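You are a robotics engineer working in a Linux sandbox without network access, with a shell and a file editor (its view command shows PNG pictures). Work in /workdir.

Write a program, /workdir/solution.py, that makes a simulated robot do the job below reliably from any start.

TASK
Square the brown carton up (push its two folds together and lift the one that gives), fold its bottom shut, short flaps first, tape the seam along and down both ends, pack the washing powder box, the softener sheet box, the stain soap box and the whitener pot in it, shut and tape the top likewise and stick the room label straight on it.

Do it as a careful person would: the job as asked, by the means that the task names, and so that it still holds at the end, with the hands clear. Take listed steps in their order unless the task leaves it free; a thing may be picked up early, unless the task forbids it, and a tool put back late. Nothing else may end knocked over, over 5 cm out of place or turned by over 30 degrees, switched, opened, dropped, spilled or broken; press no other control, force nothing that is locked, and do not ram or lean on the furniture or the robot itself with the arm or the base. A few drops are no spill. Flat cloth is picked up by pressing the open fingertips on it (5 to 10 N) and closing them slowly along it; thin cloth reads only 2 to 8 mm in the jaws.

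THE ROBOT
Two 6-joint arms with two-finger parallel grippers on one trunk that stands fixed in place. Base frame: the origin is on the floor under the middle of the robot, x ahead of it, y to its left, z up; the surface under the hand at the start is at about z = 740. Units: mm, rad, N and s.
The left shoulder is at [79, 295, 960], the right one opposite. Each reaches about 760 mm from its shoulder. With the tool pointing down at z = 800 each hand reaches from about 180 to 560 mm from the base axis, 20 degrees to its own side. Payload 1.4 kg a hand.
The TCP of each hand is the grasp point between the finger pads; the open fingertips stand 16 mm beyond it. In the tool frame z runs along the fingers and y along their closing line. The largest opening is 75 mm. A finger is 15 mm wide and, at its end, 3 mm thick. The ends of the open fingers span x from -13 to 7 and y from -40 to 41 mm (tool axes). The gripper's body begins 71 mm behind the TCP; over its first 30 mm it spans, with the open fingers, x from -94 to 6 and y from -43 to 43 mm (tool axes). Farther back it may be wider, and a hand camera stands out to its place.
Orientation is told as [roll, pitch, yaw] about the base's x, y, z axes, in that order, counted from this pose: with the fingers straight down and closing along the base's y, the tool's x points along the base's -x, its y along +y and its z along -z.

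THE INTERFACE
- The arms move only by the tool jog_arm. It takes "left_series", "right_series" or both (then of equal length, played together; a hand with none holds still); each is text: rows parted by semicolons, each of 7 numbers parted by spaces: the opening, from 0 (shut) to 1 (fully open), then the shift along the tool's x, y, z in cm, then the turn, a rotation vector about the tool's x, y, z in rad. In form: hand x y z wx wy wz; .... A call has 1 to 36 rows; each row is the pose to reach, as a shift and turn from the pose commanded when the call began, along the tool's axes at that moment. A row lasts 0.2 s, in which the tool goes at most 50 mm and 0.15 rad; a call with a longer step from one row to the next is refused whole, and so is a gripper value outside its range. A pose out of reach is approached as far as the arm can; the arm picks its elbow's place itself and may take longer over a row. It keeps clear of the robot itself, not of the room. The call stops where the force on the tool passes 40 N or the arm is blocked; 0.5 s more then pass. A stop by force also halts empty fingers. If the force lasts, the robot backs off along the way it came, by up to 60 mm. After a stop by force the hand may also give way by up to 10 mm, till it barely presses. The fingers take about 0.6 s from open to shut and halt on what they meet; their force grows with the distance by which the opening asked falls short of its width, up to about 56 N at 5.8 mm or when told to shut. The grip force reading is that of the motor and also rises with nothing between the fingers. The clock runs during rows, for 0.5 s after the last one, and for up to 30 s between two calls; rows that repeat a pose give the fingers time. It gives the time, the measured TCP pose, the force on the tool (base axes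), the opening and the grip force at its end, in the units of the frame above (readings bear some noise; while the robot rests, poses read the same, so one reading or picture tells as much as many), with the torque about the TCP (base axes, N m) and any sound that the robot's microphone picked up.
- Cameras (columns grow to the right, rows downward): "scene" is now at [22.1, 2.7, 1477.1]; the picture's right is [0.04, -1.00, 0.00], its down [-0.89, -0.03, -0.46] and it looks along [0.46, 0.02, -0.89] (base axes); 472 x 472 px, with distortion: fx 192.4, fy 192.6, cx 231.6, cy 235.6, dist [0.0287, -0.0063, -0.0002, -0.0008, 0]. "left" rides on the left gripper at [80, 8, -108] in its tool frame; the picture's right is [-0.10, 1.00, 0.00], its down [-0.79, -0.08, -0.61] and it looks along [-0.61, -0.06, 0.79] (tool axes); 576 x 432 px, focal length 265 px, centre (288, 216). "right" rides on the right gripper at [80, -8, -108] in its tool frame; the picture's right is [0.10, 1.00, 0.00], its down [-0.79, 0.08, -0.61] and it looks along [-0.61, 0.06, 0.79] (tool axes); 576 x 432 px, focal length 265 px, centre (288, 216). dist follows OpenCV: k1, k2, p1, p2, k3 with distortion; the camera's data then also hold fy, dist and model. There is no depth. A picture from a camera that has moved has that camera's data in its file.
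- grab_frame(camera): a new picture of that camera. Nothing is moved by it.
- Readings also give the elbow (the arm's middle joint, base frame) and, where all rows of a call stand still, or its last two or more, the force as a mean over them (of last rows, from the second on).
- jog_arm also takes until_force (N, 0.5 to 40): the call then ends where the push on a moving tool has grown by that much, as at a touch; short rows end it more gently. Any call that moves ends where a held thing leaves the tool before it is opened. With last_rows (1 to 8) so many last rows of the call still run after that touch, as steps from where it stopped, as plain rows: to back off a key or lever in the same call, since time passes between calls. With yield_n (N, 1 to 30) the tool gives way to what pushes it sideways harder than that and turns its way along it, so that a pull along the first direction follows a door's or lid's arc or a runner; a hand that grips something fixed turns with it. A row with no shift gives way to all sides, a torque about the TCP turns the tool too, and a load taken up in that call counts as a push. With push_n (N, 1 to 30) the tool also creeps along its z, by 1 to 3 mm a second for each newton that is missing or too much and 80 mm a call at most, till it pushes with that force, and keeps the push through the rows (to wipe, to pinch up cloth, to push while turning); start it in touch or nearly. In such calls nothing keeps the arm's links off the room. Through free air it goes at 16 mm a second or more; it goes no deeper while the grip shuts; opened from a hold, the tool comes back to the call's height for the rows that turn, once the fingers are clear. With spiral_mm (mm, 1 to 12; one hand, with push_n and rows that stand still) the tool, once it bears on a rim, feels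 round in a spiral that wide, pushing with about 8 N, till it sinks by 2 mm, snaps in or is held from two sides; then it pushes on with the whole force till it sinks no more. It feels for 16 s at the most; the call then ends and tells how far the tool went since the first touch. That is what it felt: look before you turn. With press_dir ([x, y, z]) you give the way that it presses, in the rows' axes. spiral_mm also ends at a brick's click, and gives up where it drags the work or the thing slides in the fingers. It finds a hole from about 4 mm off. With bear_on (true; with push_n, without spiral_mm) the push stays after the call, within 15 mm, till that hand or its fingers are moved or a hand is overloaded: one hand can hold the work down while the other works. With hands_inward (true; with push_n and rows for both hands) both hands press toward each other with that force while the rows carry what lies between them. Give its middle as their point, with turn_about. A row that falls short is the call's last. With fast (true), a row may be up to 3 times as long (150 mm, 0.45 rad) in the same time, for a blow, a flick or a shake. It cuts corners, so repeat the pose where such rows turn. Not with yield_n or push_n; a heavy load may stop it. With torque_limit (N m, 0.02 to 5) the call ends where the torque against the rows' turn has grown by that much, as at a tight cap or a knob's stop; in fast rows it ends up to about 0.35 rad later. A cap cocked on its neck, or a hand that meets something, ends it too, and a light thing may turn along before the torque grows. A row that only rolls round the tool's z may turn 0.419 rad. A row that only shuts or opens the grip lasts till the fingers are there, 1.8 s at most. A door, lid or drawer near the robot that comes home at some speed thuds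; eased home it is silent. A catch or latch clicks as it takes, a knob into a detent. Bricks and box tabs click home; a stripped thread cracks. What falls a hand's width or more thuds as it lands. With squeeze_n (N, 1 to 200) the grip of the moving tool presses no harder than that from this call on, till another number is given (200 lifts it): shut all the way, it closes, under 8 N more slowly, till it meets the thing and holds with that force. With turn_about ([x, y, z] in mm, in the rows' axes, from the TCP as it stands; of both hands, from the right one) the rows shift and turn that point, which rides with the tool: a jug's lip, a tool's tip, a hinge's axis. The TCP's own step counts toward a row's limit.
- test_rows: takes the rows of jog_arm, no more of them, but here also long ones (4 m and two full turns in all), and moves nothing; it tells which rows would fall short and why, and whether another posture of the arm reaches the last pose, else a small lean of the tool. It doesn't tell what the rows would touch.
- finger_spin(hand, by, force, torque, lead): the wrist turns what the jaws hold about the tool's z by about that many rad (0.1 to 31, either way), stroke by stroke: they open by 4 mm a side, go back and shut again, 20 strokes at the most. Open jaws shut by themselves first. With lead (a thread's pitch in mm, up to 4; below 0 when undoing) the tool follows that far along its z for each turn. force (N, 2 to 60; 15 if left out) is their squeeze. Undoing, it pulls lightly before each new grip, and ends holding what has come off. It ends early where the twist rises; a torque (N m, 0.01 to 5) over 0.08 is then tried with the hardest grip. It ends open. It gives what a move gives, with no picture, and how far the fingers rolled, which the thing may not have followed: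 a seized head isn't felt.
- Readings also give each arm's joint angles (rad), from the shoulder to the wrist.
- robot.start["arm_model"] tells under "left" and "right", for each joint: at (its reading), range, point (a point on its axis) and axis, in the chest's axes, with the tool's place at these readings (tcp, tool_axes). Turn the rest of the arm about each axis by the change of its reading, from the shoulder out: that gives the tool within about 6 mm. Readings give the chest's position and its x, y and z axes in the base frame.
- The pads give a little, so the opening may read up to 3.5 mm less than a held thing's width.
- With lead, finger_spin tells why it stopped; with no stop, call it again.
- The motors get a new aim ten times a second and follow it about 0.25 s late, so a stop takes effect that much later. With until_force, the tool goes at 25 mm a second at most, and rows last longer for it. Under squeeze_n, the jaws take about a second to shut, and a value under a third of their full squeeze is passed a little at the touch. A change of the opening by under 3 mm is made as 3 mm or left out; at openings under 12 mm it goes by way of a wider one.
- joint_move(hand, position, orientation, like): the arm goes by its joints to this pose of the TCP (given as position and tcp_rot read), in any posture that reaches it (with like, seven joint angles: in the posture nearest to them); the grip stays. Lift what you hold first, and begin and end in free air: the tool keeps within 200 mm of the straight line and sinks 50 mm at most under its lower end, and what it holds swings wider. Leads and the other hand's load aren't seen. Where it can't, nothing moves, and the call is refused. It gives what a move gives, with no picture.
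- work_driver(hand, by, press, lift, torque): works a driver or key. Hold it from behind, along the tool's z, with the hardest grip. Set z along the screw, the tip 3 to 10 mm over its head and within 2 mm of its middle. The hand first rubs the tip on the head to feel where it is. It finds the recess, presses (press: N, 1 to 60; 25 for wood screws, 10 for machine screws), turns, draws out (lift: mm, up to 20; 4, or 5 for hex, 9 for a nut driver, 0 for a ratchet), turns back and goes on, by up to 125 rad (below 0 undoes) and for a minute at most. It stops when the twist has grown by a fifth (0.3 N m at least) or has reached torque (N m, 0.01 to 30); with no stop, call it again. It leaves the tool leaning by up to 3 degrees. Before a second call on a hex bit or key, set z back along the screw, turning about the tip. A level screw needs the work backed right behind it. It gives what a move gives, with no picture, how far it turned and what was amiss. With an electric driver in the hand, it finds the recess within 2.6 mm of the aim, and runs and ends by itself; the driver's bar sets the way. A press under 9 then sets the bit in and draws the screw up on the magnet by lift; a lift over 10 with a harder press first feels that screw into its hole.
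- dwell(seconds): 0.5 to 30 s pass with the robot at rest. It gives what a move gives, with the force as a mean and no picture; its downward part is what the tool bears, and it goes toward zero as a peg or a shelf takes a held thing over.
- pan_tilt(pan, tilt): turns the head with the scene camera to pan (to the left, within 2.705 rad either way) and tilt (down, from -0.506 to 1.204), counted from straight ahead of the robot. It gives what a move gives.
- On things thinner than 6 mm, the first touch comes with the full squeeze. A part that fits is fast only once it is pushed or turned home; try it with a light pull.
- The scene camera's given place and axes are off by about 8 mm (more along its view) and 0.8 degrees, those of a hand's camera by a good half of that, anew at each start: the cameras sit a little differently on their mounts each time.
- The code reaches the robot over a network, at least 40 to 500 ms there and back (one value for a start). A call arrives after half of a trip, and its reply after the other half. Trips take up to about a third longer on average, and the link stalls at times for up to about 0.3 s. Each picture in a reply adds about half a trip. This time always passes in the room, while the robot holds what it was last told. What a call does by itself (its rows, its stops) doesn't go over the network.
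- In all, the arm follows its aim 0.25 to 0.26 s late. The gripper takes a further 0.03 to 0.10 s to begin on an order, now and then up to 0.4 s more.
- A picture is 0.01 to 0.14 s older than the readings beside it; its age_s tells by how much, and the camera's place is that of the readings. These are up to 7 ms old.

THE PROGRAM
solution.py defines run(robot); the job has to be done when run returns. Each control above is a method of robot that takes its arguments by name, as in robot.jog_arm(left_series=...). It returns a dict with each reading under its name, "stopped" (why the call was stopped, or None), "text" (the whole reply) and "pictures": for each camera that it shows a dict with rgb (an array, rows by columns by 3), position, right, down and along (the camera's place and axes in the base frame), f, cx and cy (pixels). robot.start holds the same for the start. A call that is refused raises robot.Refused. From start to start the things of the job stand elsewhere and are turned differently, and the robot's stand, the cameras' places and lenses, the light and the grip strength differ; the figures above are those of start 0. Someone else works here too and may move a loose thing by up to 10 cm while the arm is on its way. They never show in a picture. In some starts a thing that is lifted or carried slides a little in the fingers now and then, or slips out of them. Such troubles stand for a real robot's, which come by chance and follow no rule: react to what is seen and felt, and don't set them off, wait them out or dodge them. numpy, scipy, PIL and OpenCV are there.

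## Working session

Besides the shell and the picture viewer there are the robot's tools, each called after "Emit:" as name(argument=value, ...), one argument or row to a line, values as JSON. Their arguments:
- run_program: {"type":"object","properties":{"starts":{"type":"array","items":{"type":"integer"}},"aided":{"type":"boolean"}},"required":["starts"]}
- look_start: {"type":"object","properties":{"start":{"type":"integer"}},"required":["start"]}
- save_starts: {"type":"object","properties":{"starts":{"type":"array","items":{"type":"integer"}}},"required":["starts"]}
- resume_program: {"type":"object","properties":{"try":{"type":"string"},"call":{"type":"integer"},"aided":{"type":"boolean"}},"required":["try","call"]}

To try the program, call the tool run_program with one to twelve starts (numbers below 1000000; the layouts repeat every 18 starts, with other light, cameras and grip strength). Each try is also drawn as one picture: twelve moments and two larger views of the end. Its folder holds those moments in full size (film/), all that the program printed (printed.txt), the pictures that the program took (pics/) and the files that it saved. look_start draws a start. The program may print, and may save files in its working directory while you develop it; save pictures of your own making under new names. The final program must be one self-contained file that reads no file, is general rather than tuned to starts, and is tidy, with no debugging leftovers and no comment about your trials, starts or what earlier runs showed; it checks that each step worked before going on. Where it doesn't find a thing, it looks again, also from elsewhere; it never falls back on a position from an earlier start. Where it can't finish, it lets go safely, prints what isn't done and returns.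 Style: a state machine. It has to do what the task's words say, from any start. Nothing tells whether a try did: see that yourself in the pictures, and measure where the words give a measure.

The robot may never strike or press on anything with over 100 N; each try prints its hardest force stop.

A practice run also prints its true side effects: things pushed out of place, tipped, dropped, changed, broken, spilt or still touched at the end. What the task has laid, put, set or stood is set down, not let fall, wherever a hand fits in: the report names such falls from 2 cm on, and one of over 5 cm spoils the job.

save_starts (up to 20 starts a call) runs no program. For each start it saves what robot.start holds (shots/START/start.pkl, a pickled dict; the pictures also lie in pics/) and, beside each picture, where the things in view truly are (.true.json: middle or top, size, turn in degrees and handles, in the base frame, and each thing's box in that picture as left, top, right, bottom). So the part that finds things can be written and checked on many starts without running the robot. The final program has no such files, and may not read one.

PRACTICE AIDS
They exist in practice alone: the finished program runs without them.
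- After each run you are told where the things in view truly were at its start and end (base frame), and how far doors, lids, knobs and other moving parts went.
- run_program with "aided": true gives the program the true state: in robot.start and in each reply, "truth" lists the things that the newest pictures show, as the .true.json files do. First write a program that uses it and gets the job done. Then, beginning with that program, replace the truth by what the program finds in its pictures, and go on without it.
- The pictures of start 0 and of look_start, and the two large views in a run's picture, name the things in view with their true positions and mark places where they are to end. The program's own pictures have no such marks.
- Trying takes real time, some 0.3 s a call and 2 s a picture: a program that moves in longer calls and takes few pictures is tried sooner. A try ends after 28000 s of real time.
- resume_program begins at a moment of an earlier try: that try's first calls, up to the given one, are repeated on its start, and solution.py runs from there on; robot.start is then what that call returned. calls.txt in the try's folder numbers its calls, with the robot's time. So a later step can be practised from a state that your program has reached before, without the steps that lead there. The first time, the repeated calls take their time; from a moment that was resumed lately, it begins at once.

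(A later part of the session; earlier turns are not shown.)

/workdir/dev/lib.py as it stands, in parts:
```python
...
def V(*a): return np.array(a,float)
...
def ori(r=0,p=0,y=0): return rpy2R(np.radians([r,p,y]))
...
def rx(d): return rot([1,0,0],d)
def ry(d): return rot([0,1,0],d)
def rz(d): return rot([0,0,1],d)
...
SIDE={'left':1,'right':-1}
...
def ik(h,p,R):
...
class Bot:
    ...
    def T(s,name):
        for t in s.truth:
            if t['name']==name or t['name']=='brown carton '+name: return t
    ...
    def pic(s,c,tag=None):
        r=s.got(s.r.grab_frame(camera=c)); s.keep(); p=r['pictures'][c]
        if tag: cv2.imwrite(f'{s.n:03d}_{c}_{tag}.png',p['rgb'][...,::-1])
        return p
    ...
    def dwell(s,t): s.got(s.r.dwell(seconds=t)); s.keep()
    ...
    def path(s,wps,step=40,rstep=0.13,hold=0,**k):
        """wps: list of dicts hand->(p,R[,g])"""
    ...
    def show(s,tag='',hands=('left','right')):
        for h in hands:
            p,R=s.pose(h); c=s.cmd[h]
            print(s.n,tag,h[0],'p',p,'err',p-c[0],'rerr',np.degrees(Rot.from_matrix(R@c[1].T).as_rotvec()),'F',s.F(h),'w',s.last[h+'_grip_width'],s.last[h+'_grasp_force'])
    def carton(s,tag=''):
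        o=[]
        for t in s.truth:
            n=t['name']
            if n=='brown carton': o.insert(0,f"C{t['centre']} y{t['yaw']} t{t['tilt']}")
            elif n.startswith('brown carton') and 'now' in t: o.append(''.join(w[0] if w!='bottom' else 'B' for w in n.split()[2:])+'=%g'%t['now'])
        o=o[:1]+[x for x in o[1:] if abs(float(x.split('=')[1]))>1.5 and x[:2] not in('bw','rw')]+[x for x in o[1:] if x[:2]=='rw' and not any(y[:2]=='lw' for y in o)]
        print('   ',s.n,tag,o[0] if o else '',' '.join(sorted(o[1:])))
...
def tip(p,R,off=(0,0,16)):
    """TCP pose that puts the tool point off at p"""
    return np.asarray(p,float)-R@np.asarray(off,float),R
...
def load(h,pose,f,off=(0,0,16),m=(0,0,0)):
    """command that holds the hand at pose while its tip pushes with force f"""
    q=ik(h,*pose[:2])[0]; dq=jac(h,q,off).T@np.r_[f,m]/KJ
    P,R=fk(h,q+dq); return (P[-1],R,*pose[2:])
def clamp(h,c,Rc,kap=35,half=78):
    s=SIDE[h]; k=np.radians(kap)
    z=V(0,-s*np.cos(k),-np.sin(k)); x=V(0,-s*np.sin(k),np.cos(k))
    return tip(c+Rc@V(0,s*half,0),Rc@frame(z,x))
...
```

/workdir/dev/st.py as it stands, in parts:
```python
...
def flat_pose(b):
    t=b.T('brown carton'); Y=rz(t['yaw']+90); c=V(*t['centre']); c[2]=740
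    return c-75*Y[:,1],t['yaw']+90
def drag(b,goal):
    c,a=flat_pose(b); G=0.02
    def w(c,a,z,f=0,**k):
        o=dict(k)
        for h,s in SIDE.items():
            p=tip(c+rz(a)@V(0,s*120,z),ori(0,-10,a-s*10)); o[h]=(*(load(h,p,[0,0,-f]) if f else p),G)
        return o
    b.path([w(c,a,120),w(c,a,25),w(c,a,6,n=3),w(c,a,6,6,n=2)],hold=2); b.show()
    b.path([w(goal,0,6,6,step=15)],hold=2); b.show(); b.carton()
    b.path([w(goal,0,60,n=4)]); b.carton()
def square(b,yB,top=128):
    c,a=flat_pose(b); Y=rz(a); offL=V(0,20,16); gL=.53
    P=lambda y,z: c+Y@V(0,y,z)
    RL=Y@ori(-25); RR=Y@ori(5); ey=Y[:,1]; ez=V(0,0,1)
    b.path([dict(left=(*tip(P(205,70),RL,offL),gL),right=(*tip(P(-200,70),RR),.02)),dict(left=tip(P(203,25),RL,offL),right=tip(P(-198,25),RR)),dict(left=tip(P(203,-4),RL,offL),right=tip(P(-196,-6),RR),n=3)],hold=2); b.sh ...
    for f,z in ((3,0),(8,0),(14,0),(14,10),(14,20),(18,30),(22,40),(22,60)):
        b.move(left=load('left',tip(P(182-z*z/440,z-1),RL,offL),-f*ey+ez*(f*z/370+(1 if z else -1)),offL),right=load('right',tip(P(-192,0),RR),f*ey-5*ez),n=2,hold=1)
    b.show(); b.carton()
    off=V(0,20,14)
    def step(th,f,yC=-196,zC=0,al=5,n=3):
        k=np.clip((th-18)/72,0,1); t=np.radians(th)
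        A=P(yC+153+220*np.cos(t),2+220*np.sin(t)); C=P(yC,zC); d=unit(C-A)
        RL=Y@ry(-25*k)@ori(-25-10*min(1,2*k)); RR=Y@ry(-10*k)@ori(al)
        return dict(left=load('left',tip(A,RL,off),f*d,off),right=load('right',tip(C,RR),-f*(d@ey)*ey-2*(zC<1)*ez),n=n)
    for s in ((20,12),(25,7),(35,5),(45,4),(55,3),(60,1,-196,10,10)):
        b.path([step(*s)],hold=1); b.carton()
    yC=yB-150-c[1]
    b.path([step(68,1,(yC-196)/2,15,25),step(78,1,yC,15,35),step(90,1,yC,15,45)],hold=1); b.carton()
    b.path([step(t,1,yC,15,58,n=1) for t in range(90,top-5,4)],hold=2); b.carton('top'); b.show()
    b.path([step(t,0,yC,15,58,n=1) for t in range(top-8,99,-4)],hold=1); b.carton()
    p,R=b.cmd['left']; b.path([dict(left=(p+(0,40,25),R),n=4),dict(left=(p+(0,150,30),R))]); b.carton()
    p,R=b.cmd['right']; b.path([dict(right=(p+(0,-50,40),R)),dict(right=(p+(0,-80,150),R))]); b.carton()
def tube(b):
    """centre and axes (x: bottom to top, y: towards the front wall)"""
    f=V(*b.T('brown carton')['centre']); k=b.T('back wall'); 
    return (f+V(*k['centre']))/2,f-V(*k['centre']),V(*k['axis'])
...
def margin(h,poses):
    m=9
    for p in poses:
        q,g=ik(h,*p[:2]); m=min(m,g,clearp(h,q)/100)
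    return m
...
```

Emit:
resume_program(
  try="018_start0",
  call=30,
  aided=true,
)

```text
start 0: the program ran to its end; ended at 125 s after 8 calls; force stops 0; side effects: none; picture: runs/020_start0/film.png
truly, at the start (base frame, mm): brown carton middle [308.0, -19.0, 742.0], turned -90.0 degrees; washing powder box middle [401.0, 391.0, 760.0], turned 145.0 degrees; brown carton inside top [266.0, -19.0, 818.0], turned -90.0 degrees; softener sheet box middle [352.0, 321.0, 757.0], turned 145.0 degrees; stain soap box middle [335.0, 222.0, 757.0], turned 145.0 degrees; whitener pot middle [264.0, 271.0, 764.0], turned 145.0 degrees; room label middle [550.0, -365.0, 815.0], turned -108.0 degrees; brown carton left bottom flap middle [226.0, 17.0, 748.0], turned to 0.0 degrees (shut 90.0, open 0.0); brown carton left wall middle [308.0, 16.0, 748.0], turned to 2.0 degrees (shut 90.0, open 0.0); brown carton front bottom flap middle [222.0, -18.0, 742.0], turned to 0.0 degrees (shut 90.0, open 0.0); brown carton left top flap middle [391.0, 16.0, 748.0], turned to 0.0 degrees (shut 90.0, open 0.0); brown carton front top flap middle [395.0, -19.0, 742.0], turned to 0.0 degrees (shut 90.0, open 0.0); brown carton back bottom flap middle [221.0, -168.0, 751.0], turned to 0.0 degrees (shut 90.0, open 0.0); brown carton back wall middle [307.0, -169.0, 751.0], turned to 178.0 degrees (shut 90.0, open 0.0); goods tray middle [350.0, 319.0, 746.0], turned 145.0 degrees; brown carton back top flap middle [394.0, -169.0, 751.0], turned to 0.0 degrees (shut 90.0, open 0.0)
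truly, at the end (base frame, mm): brown carton middle [329.0, 16.0, 829.0], turned -79.0 degrees; washing powder box middle [401.0, 391.0, 760.0], turned 145.0 degrees; brown carton inside top [300.0, -52.0, 876.0], turned -79.0 degrees; softener sheet box middle [352.0, 321.0, 757.0], turned 145.0 degrees; stain soap box middle [335.0, 222.0, 757.0], turned 145.0 degrees; whitener pot middle [269.0, 270.0, 764.0], turned 151.0 degrees; room label middle [550.0, -365.0, 815.0], turned -108.0 degrees; brown carton left top flap middle [412.0, 23.0, 920.0], turned to 0.0 degrees (shut 90.0, open 0.0); brown carton back wall middle [360.0, -134.0, 832.0], turned to 127.8 degrees (shut 90.0, open 0.0); brown carton back top flap middle [444.0, -117.0, 832.0], turned to 0.4 degrees (shut 90.0, open 0.0); brown carton left wall middle [331.0, 7.0, 920.0], turned to 52.2 degrees (shut 90.0, open 0.0); brown carton front top flap middle [414.0, 33.0, 829.0], turned to 0.0 degrees (shut 90.0, open 0.0); brown carton back bottom flap middle [275.0, -151.0, 832.0], turned to 0.0 degrees (shut 90.0, open 0.0); brown carton left bottom flap middle [250.0, -10.0, 919.0], turned to 0.0 degrees (shut 90.0, open 0.0); brown carton front bottom flap middle [245.0, -2.0, 830.0], turned to 0.5 degrees (shut 90.0, open 0.0); brown carton right bottom flap middle [277.0, -141.0, 743.0], turned to 1.3 degrees (shut 90.0, open 0.0)
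truly, parts that move: brown carton left bottom flap turns from 90 (shut) to 0 (open) degrees: 0 at the start, 0 to 0 on the way, 0 at the end; brown carton left wall turns from 90 (shut) to 0 (open) degrees: 2 at the start, 2 to 128.7 on the way, 52.2 at the end; brown carton front bottom flap turns from 90 (shut) to 0 (open) degrees: 0 at the start, 0 to 0.5 on the way, 0.5 at the end; brown carton left top flap turns from 90 (shut) to 0 (open) degrees: 0 at the start, 0 to 0 on the way, 0 at the end; brown carton front top flap turns from 90 (shut) to 0 (open) degrees: 0 at the start, 0 to 0 on the way, 0 at the end; brown carton back bottom flap turns from 90 (shut) to 0 (open) degrees: 0 at the start, 0 to 0 on the way, 0 at the end; brown carton back wall turns from 90 (shut) to 0 (open) degrees: 178 at the start, 51.3 to 178 on the way, 127.8 at the end; brown carton back top flap turns from 90 (shut) to 0 (open) degrees: 0 at the start, 0 to 0.4 on the way, 0.4 at the end
    31  C[331.0, 106.0, 851.0] y-79.0 t78 lw=77.5
[345.   30.5 851.5] [-28. 151.  -1.] [-1.  -0.2  0. ]
left -45 0.09
right -60 0.31
    33  C[331.0, 106.0, 851.0] y-79.0 t78 lw=77.5
    34  C[352.0, 107.0, 902.0] y-91.0 t79 lw=59.6
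34  l p [318.1 115.3 859.8] err [ 1.2  7.  -7.4] rerr [1.6 1.1 2.2] F [-1.5  3.7  3.6] w 60.4 0.0
34  r p [346.8 -53.8 861. ] err [ 8.  -4.5  0.2] rerr [-1.  -1.1 -1.9] F [ 0.4 -2.8  3.2] w 60.1 0.0
    35  C[317.0, 4.0, 888.0] y-78.0 t61 lw=42.7
    36  C[321.0, 3.0, 859.0] y-77.0 t45 lw=30.6
36  l p [394.2  63.3 873.6] err [-1.2  1.4  1.8] rerr [ 2.2 -0.8 -1.4] F [ 0.4 -0.3  1.9] w 60.4 0.1
36  r p [397.2 -91.1 888.1] err [ 4.6  1.1 14.3] rerr [ 1.1 -0.9 -0.4] F [ 1.4 -0.3  5. ] w 60.1 0.1
    37  C[329.0, 16.0, 829.0] y-79.0 t52 lw=52.2
    38  C[329.0, 16.0, 829.0] y-79.0 t52 lw=52.2
```

View /workdir/runs/020_start0/film.png

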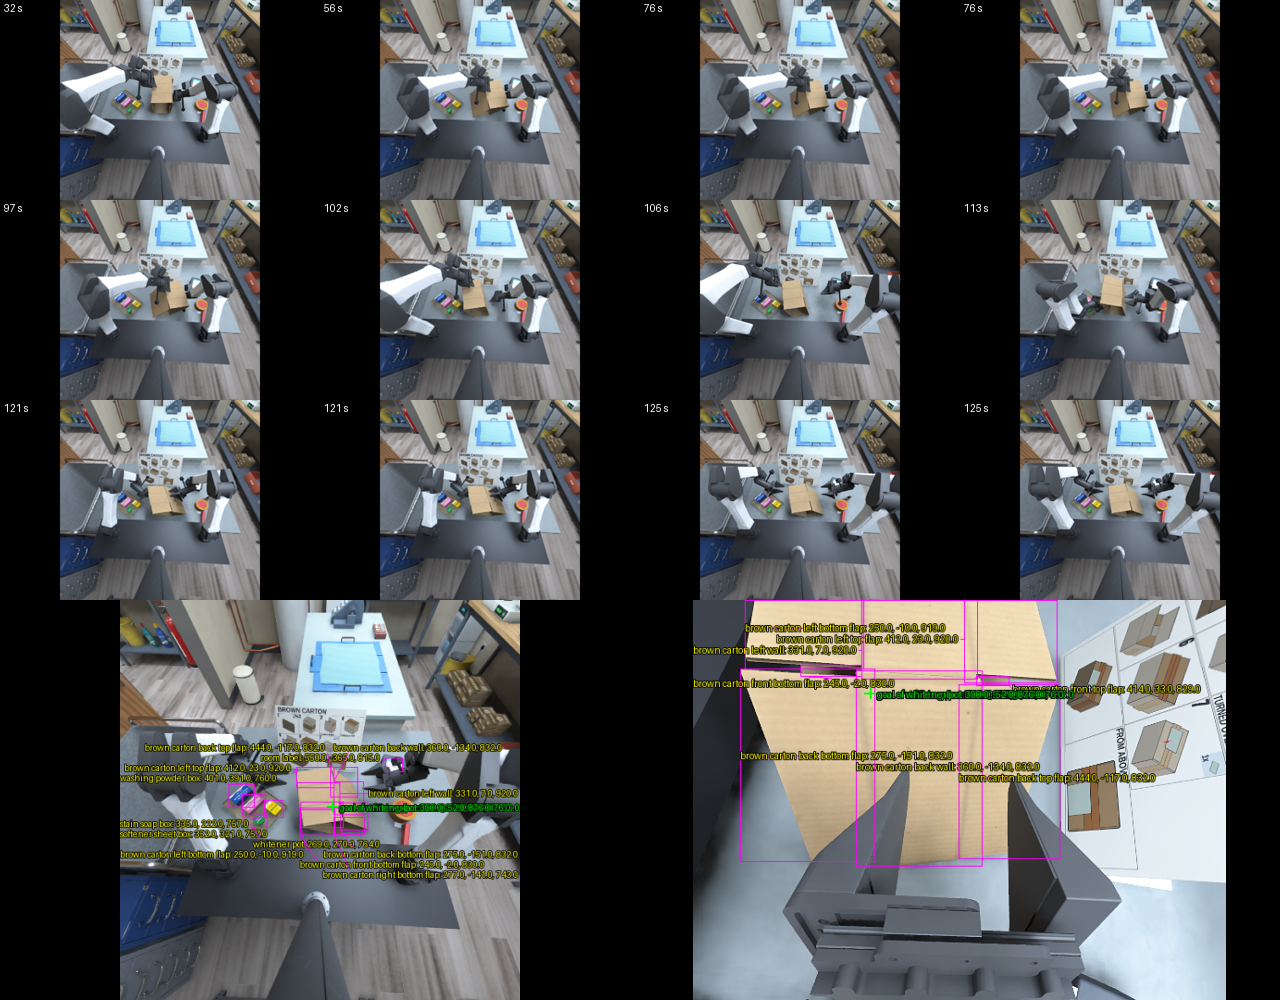

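```bash
cd /workdir
cat >> dev/st.py <<'E'
def standup(b,c,yaw,th,goal,f=8,g=1,kap=30,up=40,lift=55):
    """tall tube with centre c, corner angle th -> standing bottom up"""
    Z=V(0,0,1); G=V(*goal,0); z1=863
    def pose(h,w,p0):
        c,yw,t,th,out,f=w[:6]; s=SIDE[h]; Rb=rz(yw)@ry(t); L=rx(th-90)
        R=Rb@L@ry(p0)
        at=c+Rb@(V(0,s*75,0)+L@V(0,s*(3+out),up))
        p=clamp(h,at,R,kap,0)
        return (*(load(h,p,Rb@V(0,-s*f,0)) if f else p),g)
    A=[(c+70*Z,yaw,10,th,50,0,1),(c,yaw,0,th,30,0,1)]
    B=[(c,yaw,0,th,0,0,4),(c,yaw,0,th,0,f,3)]
    B2=[(c*(1,1,0)+Z*853,yaw,0,90,0,f,3)]
    C=[((c+G)/2*(1,1,0)+Z*(z1+lift),yaw/2,0,90,0,f,5)]+[(G+Z*(z1+lift),0,t,90,0,f,1) for t in range(5,91,5)]
    D=[(G+Z*(z1-5),0,90,90,0,f,6)]
    E=[(G+Z*z1,0,90,90,0,0,3),(G+Z*(z1+10),0,90,90,40,0,3),(G+Z*(z1+80),0,60,90,70,0,1)]
    P0={}
    for h in SIDE:
        sc={p0:min(.15,margin(h,[pose(h,w,p0) for w in A+B+C[::3]+D+E])) for p0 in range(-90,-19,5)}; P0[h]=max(sc,key=sc.get); print(h,P0[h],round(sc[P0[h]],2))
    for part in (A,B[:1],B[1:],B2,C[:1],C[1:10],C[10:],D,E):
        b.path([dict(n=w[6],**{h:pose(h,w,P0[h]) for h in SIDE}) for w in part],hold=2); b.carton()
        if part is B2 or part is D: b.show()
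E
cat > solution.py <<'E'
import sys; sys.path.insert(0,'/workdir/dev')
from st import *
def run(robot):
    b=Bot(robot,res=(20,32))
    c,n,ax=tube(b); print(c,n,ax)
    standup(b,c,np.degrees(np.arctan2(-n[0],n[1])),b.T('left wall')['now'],(380,-15))
    b.pic('scene'); b.carton()
E
```

```text
(no output)
```

Emit:
resume_program(
  try="020_start0",
  call=32,
  aided=true,
)

```text
start 0: the program crashed; ended at 111 s after 1 calls; force stops 0; side effects: none; picture: runs/021_start0/film.png
truly, at the start (base frame, mm): brown carton middle [308.0, -19.0, 742.0], turned -90.0 degrees; washing powder box middle [401.0, 391.0, 760.0], turned 145.0 degrees; brown carton inside top [266.0, -19.0, 818.0], turned -90.0 degrees; softener sheet box middle [352.0, 321.0, 757.0], turned 145.0 degrees; stain soap box middle [335.0, 222.0, 757.0], turned 145.0 degrees; whitener pot middle [264.0, 271.0, 764.0], turned 145.0 degrees; room label middle [550.0, -365.0, 815.0], turned -108.0 degrees; brown carton left bottom flap middle [226.0, 17.0, 748.0], turned to 0.0 degrees (shut 90.0, open 0.0); brown carton left wall middle [308.0, 16.0, 748.0], turned to 2.0 degrees (shut 90.0, open 0.0); brown carton front bottom flap middle [222.0, -18.0, 742.0], turned to 0.0 degrees (shut 90.0, open 0.0); brown carton left top flap middle [391.0, 16.0, 748.0], turned to 0.0 degrees (shut 90.0, open 0.0); brown carton front top flap middle [395.0, -19.0, 742.0], turned to 0.0 degrees (shut 90.0, open 0.0); brown carton back bottom flap middle [221.0, -168.0, 751.0], turned to 0.0 degrees (shut 90.0, open 0.0); brown carton back wall middle [307.0, -169.0, 751.0], turned to 178.0 degrees (shut 90.0, open 0.0); goods tray middle [350.0, 319.0, 746.0], turned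 145.0 degrees; brown carton back top flap middle [394.0, -169.0, 751.0], turned to 0.0 degrees (shut 90.0, open 0.0)
truly, at the end (base frame, mm): brown carton middle [331.0, 106.0, 851.0], turned -79.0 degrees; washing powder box middle [401.0, 391.0, 760.0], turned 145.0 degrees; softener sheet box middle [352.0, 321.0, 757.0], turned 145.0 degrees; stain soap box middle [335.0, 222.0, 757.0], turned 145.0 degrees; whitener pot middle [264.0, 271.0, 764.0], turned 145.0 degrees; room label middle [550.0, -365.0, 815.0], turned -108.0 degrees; brown carton back wall middle [359.0, -45.0, 852.0], turned to 102.5 degrees (shut 90.0, open 0.0); brown carton back bottom flap middle [274.0, -61.0, 852.0], turned to 0.0 degrees (shut 90.0, open 0.0); brown carton front bottom flap middle [246.0, 90.0, 851.0], turned to 0.1 degrees (shut 90.0, open 0.0); brown carton front top flap middle [415.0, 122.0, 851.0], turned to 0.0 degrees (shut 90.0, open 0.0); brown carton back top flap middle [444.0, -29.0, 852.0], turned to 0.0 degrees (shut 90.0, open 0.0); brown carton left wall middle [340.0, 54.0, 960.0], turned to 77.5 degrees (shut 90.0, open 0.0); brown carton left bottom flap middle [259.0, 39.0, 960.0], turned to 0.0 degrees (shut 90.0, open 0.0); brown carton left top flap middle [421.0, 69.0, 960.0], turned to 0.0 degrees (shut 90.0, open 0.0); brown carton right wall middle [349.0, 7.0, 742.0], turned to 77.5 degrees (shut 90.0, open 0.0); brown carton right bottom flap middle [268.0, -8.0, 743.0], turned to 1.3 degrees (shut 90.0, open 0.0)
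truly, parts that move: brown carton left bottom flap turns from 90 (shut) to 0 (open) degrees: 0 at the start, 0 to 0 on the way, 0 at the end; brown carton left wall turns from 90 (shut) to 0 (open) degrees: 2 at the start, 2 to 77.5 on the way, 77.5 at the end; brown carton front bottom flap turns from 90 (shut) to 0 (open) degrees: 0 at the start, 0 to 0.1 on the way, 0.1 at the end; brown carton left top flap turns from 90 (shut) to 0 (open) degrees: 0 at the start, 0 to 0 on the way, 0 at the end; brown carton front top flap turns from 90 (shut) to 0 (open) degrees: 0 at the start, 0 to 0 on the way, 0 at the end; brown carton back bottom flap turns from 90 (shut) to 0 (open) degrees: 0 at the start, 0 to 0 on the way, 0 at the end; brown carton back wall turns from 90 (shut) to 0 (open) degrees: 178 at the start, 102.5 to 178 on the way, 102.5 at the end; brown carton back top flap turns from 90 (shut) to 0 (open) degrees: 0 at the start, 0 to 0 on the way, 0 at the end
[345.   30.5 851.5] [-28. 151.  -1.] [-1.  -0.2  0. ]
left -35 -0.13
right -80 0.15
    33  C[331.0, 106.0, 851.0] y-79.0 t78 lw=77.5
!! reach left row 3 [322.  129.5 893.3] [0.04, 0.64, 2.9, -1.55, 0.56, 2.18] -0.12
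reach
```

```bash
cd /workdir; python3 - <<'E'
s=open('dev/st.py').read()
s=s.replace("b.path([w(goal,0,6,6,step=15)],hold=2); b.show(); b.carton()\n    b.path([w(goal,0,60,n=4)]); b.carton()",
"""b.path([w(goal,0,6,6,step=15)],hold=2); b.carton()
    c,a=flat_pose(b); goal=goal+(goal-c)
    b.path([w(goal,-a,6,6,step=15)],hold=2); b.carton()
    c,a=flat_pose(b)
    b.path([w(c,a,6,n=2),w(c,a,60,n=4)]); b.carton()""")
s=s.replace("def square(b,yB,top=128):","def square(b,yB,top=116,wait=4):")
s=s.replace("""hold=2); b.carton('top'); b.show()
    b.path([step(t,0,yC,15,58,n=1) for t in range(top-8,99,-4)],hold=1); b.carton()
    p,R=b.cmd['left']; b.path([dict(left=(p+(0,40,25),R),n=4),dict(left=(p+(0,150,30),R))]); b.carton()""",
"""hold=2); b.carton('top'); b.show()
    for i in range(wait): b.dwell(30)
    b.path([step(t,0,yC,15,58,n=1) for t in range(top-8,89,-3)],hold=1); b.carton()
    p,R=b.cmd['left']; b.path([dict(left=(p+(0,50,15),R),n=10),dict(left=(p+(0,130,20),R),n=8)]); b.carton()""")
open('dev/st.py','w').write(s)
E
cat > solution.py <<'E'
import sys; sys.path.insert(0,'/workdir/dev')
from st import *
def run(robot):
    b=Bot(robot); t0=time.time()
    drag(b,V(415,-75,740))
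    square(b,45,top=118)
    b.pic('scene'); c,n,ax=tube(b); print(c,n,ax,time.time()-t0)
    standup(b,c,np.degrees(np.arctan2(-n[0],n[1])),b.T('left wall')['now'],(400,-20))
    b.pic('scene'); b.carton(); print(time.time()-t0)
E
```

```text
(no output)
```

Emit:
run_program(
  starts=[0],
  aided=true,
)

```text
start 0: the program crashed; ended at 167 s after 29 calls; force stops 0; side effects: none; picture: runs/022_start0/film.png
truly, at the start (base frame, mm): brown carton middle [308.0, -19.0, 742.0], turned -90.0 degrees; washing powder box middle [401.0, 391.0, 760.0], turned 145.0 degrees; brown carton inside top [266.0, -19.0, 818.0], turned -90.0 degrees; softener sheet box middle [352.0, 321.0, 757.0], turned 145.0 degrees; stain soap box middle [335.0, 222.0, 757.0], turned 145.0 degrees; whitener pot middle [264.0, 271.0, 764.0], turned 145.0 degrees; room label middle [550.0, -365.0, 815.0], turned -108.0 degrees; brown carton left bottom flap middle [226.0, 17.0, 748.0], turned to 0.0 degrees (shut 90.0, open 0.0); brown carton left wall middle [308.0, 16.0, 748.0], turned to 2.0 degrees (shut 90.0, open 0.0); brown carton front bottom flap middle [222.0, -18.0, 742.0], turned to 0.0 degrees (shut 90.0, open 0.0); brown carton left top flap middle [391.0, 16.0, 748.0], turned to 0.0 degrees (shut 90.0, open 0.0); brown carton front top flap middle [395.0, -19.0, 742.0], turned to 0.0 degrees (shut 90.0, open 0.0); brown carton back bottom flap middle [221.0, -168.0, 751.0], turned to 0.0 degrees (shut 90.0, open 0.0); brown carton back wall middle [307.0, -169.0, 751.0], turned to 178.0 degrees (shut 90.0, open 0.0); goods tray middle [350.0, 319.0, 746.0], turned 145.0 degrees; brown carton back top flap middle [394.0, -169.0, 751.0], turned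 to 0.0 degrees (shut 90.0, open 0.0)
truly, at the end (base frame, mm): brown carton middle [405.0, 136.0, 764.0], turned -94.0 degrees; washing powder box middle [401.0, 391.0, 760.0], turned 145.0 degrees; brown carton inside top [362.0, 124.0, 839.0], turned -94.0 degrees; softener sheet box middle [352.0, 321.0, 757.0], turned 145.0 degrees; stain soap box middle [335.0, 222.0, 757.0], turned 145.0 degrees; whitener pot middle [264.0, 271.0, 764.0], turned 145.0 degrees; room label middle [550.0, -365.0, 815.0], turned -108.0 degrees; brown carton left wall middle [409.0, 186.0, 836.0], turned to 50.2 degrees (shut 90.0, open 0.0); brown carton left top flap middle [491.0, 181.0, 836.0], turned to 0.0 degrees (shut 90.0, open 0.0); brown carton left bottom flap middle [326.0, 192.0, 836.0], turned to 0.0 degrees (shut 90.0, open 0.0); brown carton back wall middle [398.0, 19.0, 861.0], turned to 129.8 degrees (shut 90.0, open 0.0); brown carton right wall middle [395.0, -31.0, 789.0], turned to 50.2 degrees (shut 90.0, open 0.0); brown carton right top flap middle [477.0, -36.0, 789.0], turned to 0.3 degrees (shut 90.0, open 0.0); brown carton back top flap middle [484.0, 14.0, 861.0], turned to 0.0 degrees (shut 90.0, open 0.0); brown carton back bottom flap middle [312.0, 24.0, 861.0], turned to 0.0 degrees (shut 90.0, open 0.0); brown carton right bottom flap middle [313.0, -25.0, 789.0], turned to 1.0 degrees (shut 90.0, open 0.0)
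truly, parts that move: brown carton left bottom flap turns from 90 (shut) to 0 (open) degrees: 0 at the start, 0 to 0 on the way, 0 at the end; brown carton left wall turns from 90 (shut) to 0 (open) degrees: 2 at the start, 2 to 116.7 on the way, 50.2 at the end; brown carton front bottom flap turns from 90 (shut) to 0 (open) degrees: 0 at the start, 0 to 0.8 on the way, 0.8 at the end; brown carton left top flap turns from 90 (shut) to 0 (open) degrees: 0 at the start, 0 to 0 on the way, 0 at the end; brown carton front top flap turns from 90 (shut) to 0 (open) degrees: 0 at the start, 0 to 0.3 on the way, 0.3 at the end; brown carton back bottom flap turns from 90 (shut) to 0 (open) degrees: 0 at the start, 0 to 0 on the way, 0 at the end; brown carton back wall turns from 90 (shut) to 0 (open) degrees: 178 at the start, 63.3 to 178 on the way, 129.8 at the end; brown carton back top flap turns from 90 (shut) to 0 (open) degrees: 0 at the start, 0 to 0 on the way, 0 at the end
1  l p [305.8  24.4 767.8] err [  7.9 -10.8  17.6] rerr [-2.2 -1.3 -0.7] F [ 0.  -0.7  7.4] w 2.3 0.1
1  r p [ 303.7 -213.1  765.1] err [6.8 4.4 9.3] rerr [ 0.5 -1.3 -0.3] F [0.1 0.5 9.4] w 2.3 0.0
    2  C[399.0, -4.0, 742.0] y-92.0 t0 lw=2
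    3  C[413.0, 0.0, 742.0] y-91.0 t0 lw=2
    4  C[413.0, 0.0, 742.0] y-91.0 t0 lw=2
5  l p [422.2 117.2 767.3] err [7.2 0.6 8.3] rerr [ 0.6 -1.2  0.8] F [ 0.2 -0.4  2.9] w 39.3 0.0
5  r p [ 411.2 -276.5  758.9] err [ 3.  -4.1  9. ] rerr [-0.7 -1.  -0.6] F [ 1.6 -1.2  3.3] w 2.3 0.1
13  l p [405.2  83.3 824.1] err [ -3.3  89.4 -62. ] rerr [21.8  3.6  5.6] F [-1.1 21.6 -2.4] w 40.9 9.1
13  r p [ 409.7 -260.4  755.7] err [  7.2 -85.2 -10. ] rerr [-18.6  -2.   -1. ] F [ -4.7 -19.8   3.2] w 0.7 0.1
    13  C[407.0, -3.0, 769.0] y-89.0 t14 lw=15.8
    14  C[406.0, -3.0, 769.0] y-89.0 t14 lw=15.7
    15  C[406.0, -5.0, 776.0] y-89.0 t18 lw=19.7
    16  C[409.0, -12.0, 793.0] y-90.0 t28 lw=29.4
    17  C[408.0, -22.0, 809.0] y-89.0 t37 lw=39.1
    18  C[409.0, -36.0, 825.0] y-90.0 t49 lw=51.1
    19  C[406.0, -58.0, 831.0] y-90.0 t54 lw=56.5
    20  C[408.0, 42.0, 853.0] y-90.0 t88 lw=97.3
    21 top C[406.0, 6.0, 848.0] y89.0 t108 lw=116.1
21  l p [399.5 -34.  977.5] err [-1.   0.9 12.3] rerr [-2.1 -1.8 -0.7] F [-6.6  5.   0.1] w 39.3 0.1
21  r p [ 408.4 -123.3  758.4] err [-0.8 -5.6 -5.5] rerr [-3.1  0.8 -1.1] F [-2.  -0.1  1.5] w 2.3 0.1
    26  C[406.0, 36.0, 853.0] y89.0 t93 lw=99.7
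    27  C[405.0, 136.0, 764.0] y-94.0 t11 lw=50.2
    28  C[405.0, 136.0, 764.0] y-94.0 t11 lw=50.2
[401.5  77.5 812.5] [  7. 117. -97.] [-1.   0.1  0. ] 298.75580644607544
left -75 -1.3
right -85 0.15
!! reach left row 15 [401.8 220.8 834.4] [-0.19, 1.68, 1.78, -2.83, 0.55, 3.08] -1.3
reach
```

```bash
cd /workdir
cat >> dev/st.py <<'E'
def cpose(h,c,t=0,out=0,f=0,p0=-70,up=40,kap=30,g=1,yaw=0,sh=0):
    """clamp pose; c tube centre, t pitch of the tube (0 lying, 90 standing), sh shear"""
    s=SIDE[h]; Rb=rz(yaw)@ry(t); d=rx(sh)@V(0,s,0)
    p=clamp(h,c+Rb@(75*d+V(0,s*(3+out),up)),Rb@ry(p0),kap,0)
    return (*(load(h,p,-f*Rb@d) if f else p),g)
def cl(c,n=1,**k): return dict(n=n,**{h:cpose(h,V(*c),**k) for h in SIDE})
E
cat > solution.py <<'E'
import sys; sys.path.insert(0,'/workdir/dev')
from st import *
def run(robot):
    b=Bot(robot,res=(22,21))
    x=408; yB=42; c=V(x,yB-75,853); off=V(0,20,14)
    def A(th): t=np.radians(th); return tip([x,yB+3+220*np.cos(t),742+220*np.sin(t)],ry(-25)@ori(-35),off)
    b.path([dict(left=A(t)) for t in range(110,91,-3)],hold=1); b.carton()
    L=cpose('left',c,p0=-70); print(ik('left',*L[:2]), ik('right',*cpose('right',c)[:2]))
    Rm=A(90)[1]@Rot.from_rotvec(Rot.from_matrix(A(90)[1].T@L[1]).as_rotvec()*.4).as_matrix()
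    b.path([dict(left=tip([x,yB+12,950],A(90)[1],off),n=3),dict(left=tip([x,yB+8,900],Rm,off),n=4)],hold=1); b.carton()
    b.path([dict(left=(*L[:2],.53),n=6),dict(left=L,n=2)],hold=1); b.carton()
    b.path([dict(right=(*tip([x,yB-175,800],ori(58)),1),n=4),dict(right=cpose('right',c,out=20),n=4)],hold=1); b.carton()
    b.path([cl(c,n=3),cl(c,f=8,n=3)],hold=2); b.carton(); b.show()
    b.path([cl((x-10,-25,915),f=8,n=5)],hold=1); b.carton()
    for a in (45,90):
        b.path([cl((x-10,-25,915),f=8,t=t) for t in range(a-40,a+1,5)],hold=1); b.carton()
    b.path([cl((x-10,-25,858),f=8,t=90,n=6)],hold=2); b.carton(); b.show()
    b.path([cl((x-10,-25,863),t=90,n=3),cl((x-10,-25,863),t=90,out=25,n=4)],hold=2); b.carton()
    b.dwell(3); b.pic('scene'); b.carton()
E
```

```text
(no output)
```

Emit:
resume_program(
  try="022_start0",
  call=21,
  aided=true,
)

```text
start 0: the program ran to its end; ended at 64 s after 12 calls; force stops 0; side effects: kit carton is still touched; picture: runs/023_start0/film.png
truly, at the start (base frame, mm): brown carton middle [308.0, -19.0, 742.0], turned -90.0 degrees; washing powder box middle [401.0, 391.0, 760.0], turned 145.0 degrees; brown carton inside top [266.0, -19.0, 818.0], turned -90.0 degrees; softener sheet box middle [352.0, 321.0, 757.0], turned 145.0 degrees; stain soap box middle [335.0, 222.0, 757.0], turned 145.0 degrees; whitener pot middle [264.0, 271.0, 764.0], turned 145.0 degrees; room label middle [550.0, -365.0, 815.0], turned -108.0 degrees; brown carton left bottom flap middle [226.0, 17.0, 748.0], turned to 0.0 degrees (shut 90.0, open 0.0); brown carton left wall middle [308.0, 16.0, 748.0], turned to 2.0 degrees (shut 90.0, open 0.0); brown carton front bottom flap middle [222.0,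 -18.0, 742.0], turned to 0.0 degrees (shut 90.0, open 0.0); brown carton left top flap middle [391.0, 16.0, 748.0], turned to 0.0 degrees (shut 90.0, open 0.0); brown carton front top flap middle [395.0, -19.0, 742.0], turned to 0.0 degrees (shut 90.0, open 0.0); brown carton back bottom flap middle [221.0, -168.0, 751.0], turned to 0.0 degrees (shut 90.0, open 0.0); brown carton back wall middle [307.0, -169.0, 751.0], turned to 178.0 degrees (shut 90.0, open 0.0); goods tray middle [350.0, 319.0, 746.0], turned 145.0 degrees; brown carton back top flap middle [394.0, -169.0, 751.0], turned to 0.0 degrees (shut 90.0, open 0.0)
truly, at the end (base frame, mm): brown carton middle [478.0, 51.0, 864.0], turned -110.0 degrees; washing powder box middle [401.0, 391.0, 760.0], turned 145.0 degrees; brown carton inside top [550.0, 25.0, 906.0], turned -110.0 degrees; softener sheet box middle [352.0, 321.0, 757.0], turned 145.0 degrees; stain soap box middle [335.0, 222.0, 757.0], turned 145.0 degrees; whitener pot middle [264.0, 271.0, 764.0], turned 145.0 degrees; brown carton right wall middle [474.0, -120.0, 864.0], turned to 47.0 degrees (shut 90.0, open 0.0); brown carton right bottom flap middle [474.0, -120.0, 946.0], turned to 1.4 degrees (shut 90.0, open 0.0); brown carton front bottom flap middle [478.0, 51.0, 950.0], turned to 0.7 degrees (shut 90.0, open 0.0); brown carton front top flap middle [478.0, 51.0, 778.0], turned to 0.6 degrees (shut 90.0, open 0.0); brown carton right top flap middle [474.0, -120.0, 782.0], turned to 0.2 degrees (shut 90.0, open 0.0); brown carton left wall middle [553.0, 88.0, 864.0], turned to 47.0 degrees (shut 90.0, open 0.0); brown carton back wall middle [549.0, -84.0, 864.0], turned to 133.0 degrees (shut 90.0, open 0.0); brown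 carton left bottom flap middle [553.0, 88.0, 946.0], turned to -0.2 degrees (shut 90.0, open 0.0); brown carton back bottom flap middle [549.0, -84.0, 950.0], turned to -0.1 degrees (shut 90.0, open 0.0); brown carton left top flap middle [552.0, 87.0, 782.0], turned to 1.4 degrees (shut 90.0, open 0.0)
truly, parts that move: brown carton left bottom flap turns from 90 (shut) to 0 (open) degrees: 0 at the start, -0.2 to 0 on the way, -0.2 at the end; brown carton left wall turns from 90 (shut) to 0 (open) degrees: 2 at the start, 2 to 116.1 on the way, 47 at the end; brown carton front bottom flap turns from 90 (shut) to 0 (open) degrees: 0 at the start, 0 to 0.7 on the way, 0.7 at the end; brown carton left top flap turns from 90 (shut) to 0 (open) degrees: 0 at the start, 0 to 1.7 on the way, 1.4 at the end; brown carton front top flap turns from 90 (shut) to 0 (open) degrees: 0 at the start, 0 to 1.4 on the way, 0.6 at the end; brown carton back bottom flap turns from 90 (shut) to 0 (open) degrees: 0 at the start, -0.1 to 0 on the way, -0.1 at the end; brown carton back wall turns from 90 (shut) to 0 (open) degrees: 178 at the start, 63.9 to 178 on the way, 133 at the end; brown carton back top flap turns from 90 (shut) to 0 (open) degrees: 0 at the start, 0 to 2 on the way, 1.8 at the end
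    22  C[406.0, 35.0, 853.0] y89.0 t93 lw=101.6
(array([ 0.2,  0.6,  2.5, -1.3,  0.8,  1.7]), np.float64(0.22091241475071288)) (array([ 0. ,  0.6,  2.5, -1.2,  0.6,  1.6]), np.float64(0.3044362995557004))
    23  C[406.0, 32.0, 853.0] y89.0 t95 lw=103.3
    24  C[397.0, 36.0, 855.0] y57.0 t93 lw=100.4
    25  C[421.0, 39.0, 948.0] y-50.0 t71 lw=103.2
    26  C[403.0, 43.0, 979.0] y-43.0 t78 lw=102.5
26  l p [393.8  49.4 900.6] err [6.1 4.2 0.4] rerr [0.1 0.2 2.1] F [-0.5  2.4  2.9] w 74.9 0.1
26  r p [ 393.4 -115.2  895.3] err [ 5.1 -3.5 -2.8] rerr [-0.6  0.4 -1.5] F [ 0.4 -2.4  0.8] w 74.6 0.0
    27  C[387.0, 51.0, 1044.0] y-47.0 t78 lw=98.6
  # 28 ['heard: thud']
    28  C[488.0, 63.0, 882.0] y-136.0 t96 ltf=1.7 lw=61.5
    29  C[484.0, 59.0, 871.0] y-110.0 t94 lw=46.4
    30  C[493.0, 52.0, 866.0] y-107.0 t91 btf=2 lw=40.8
30  l p [436.   48.8 884.6] err [ 1.3 -1.8 11.2] rerr [-0.4 -1.  -0.4] F [ 0.  -0.6  3.4] w 74.9 0.1
30  r p [ 437.1 -101.1  877.7] err [ 1.2 -0.2  5.7] rerr [-1.2 -1.2  0.5] F [ 0.6 -0.6  3.1] w 74.6 0.0
    31  C[478.0, 51.0, 864.0] y-110.0 t90 btf=1.8 lw=47
    33  C[478.0, 51.0, 864.0] y-110.0 t90 lw=47
```

```bash
cd /workdir; ls; ls runs; wc -l dev/*.py solution.py
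```

```text
dev
pics
runs
shots
solution.py
start0
tmp
002_start1
003_start6
004_start0
005_start0
006_start0
007_start0
008_start0
009_start16
009_start2
009_start6
009_start8
010_start0
011_start0
012_start0
013_start0
014_start0
015_start0
016_start0
017_start0
017_start11
018_start0
019_start0
020_start0
021_start0
022_start0
023_start0
  176 dev/lib.py
   35 dev/lib0.py
   15 dev/mont.py
  107 dev/st.py
   19 solution.py
  352 total
```

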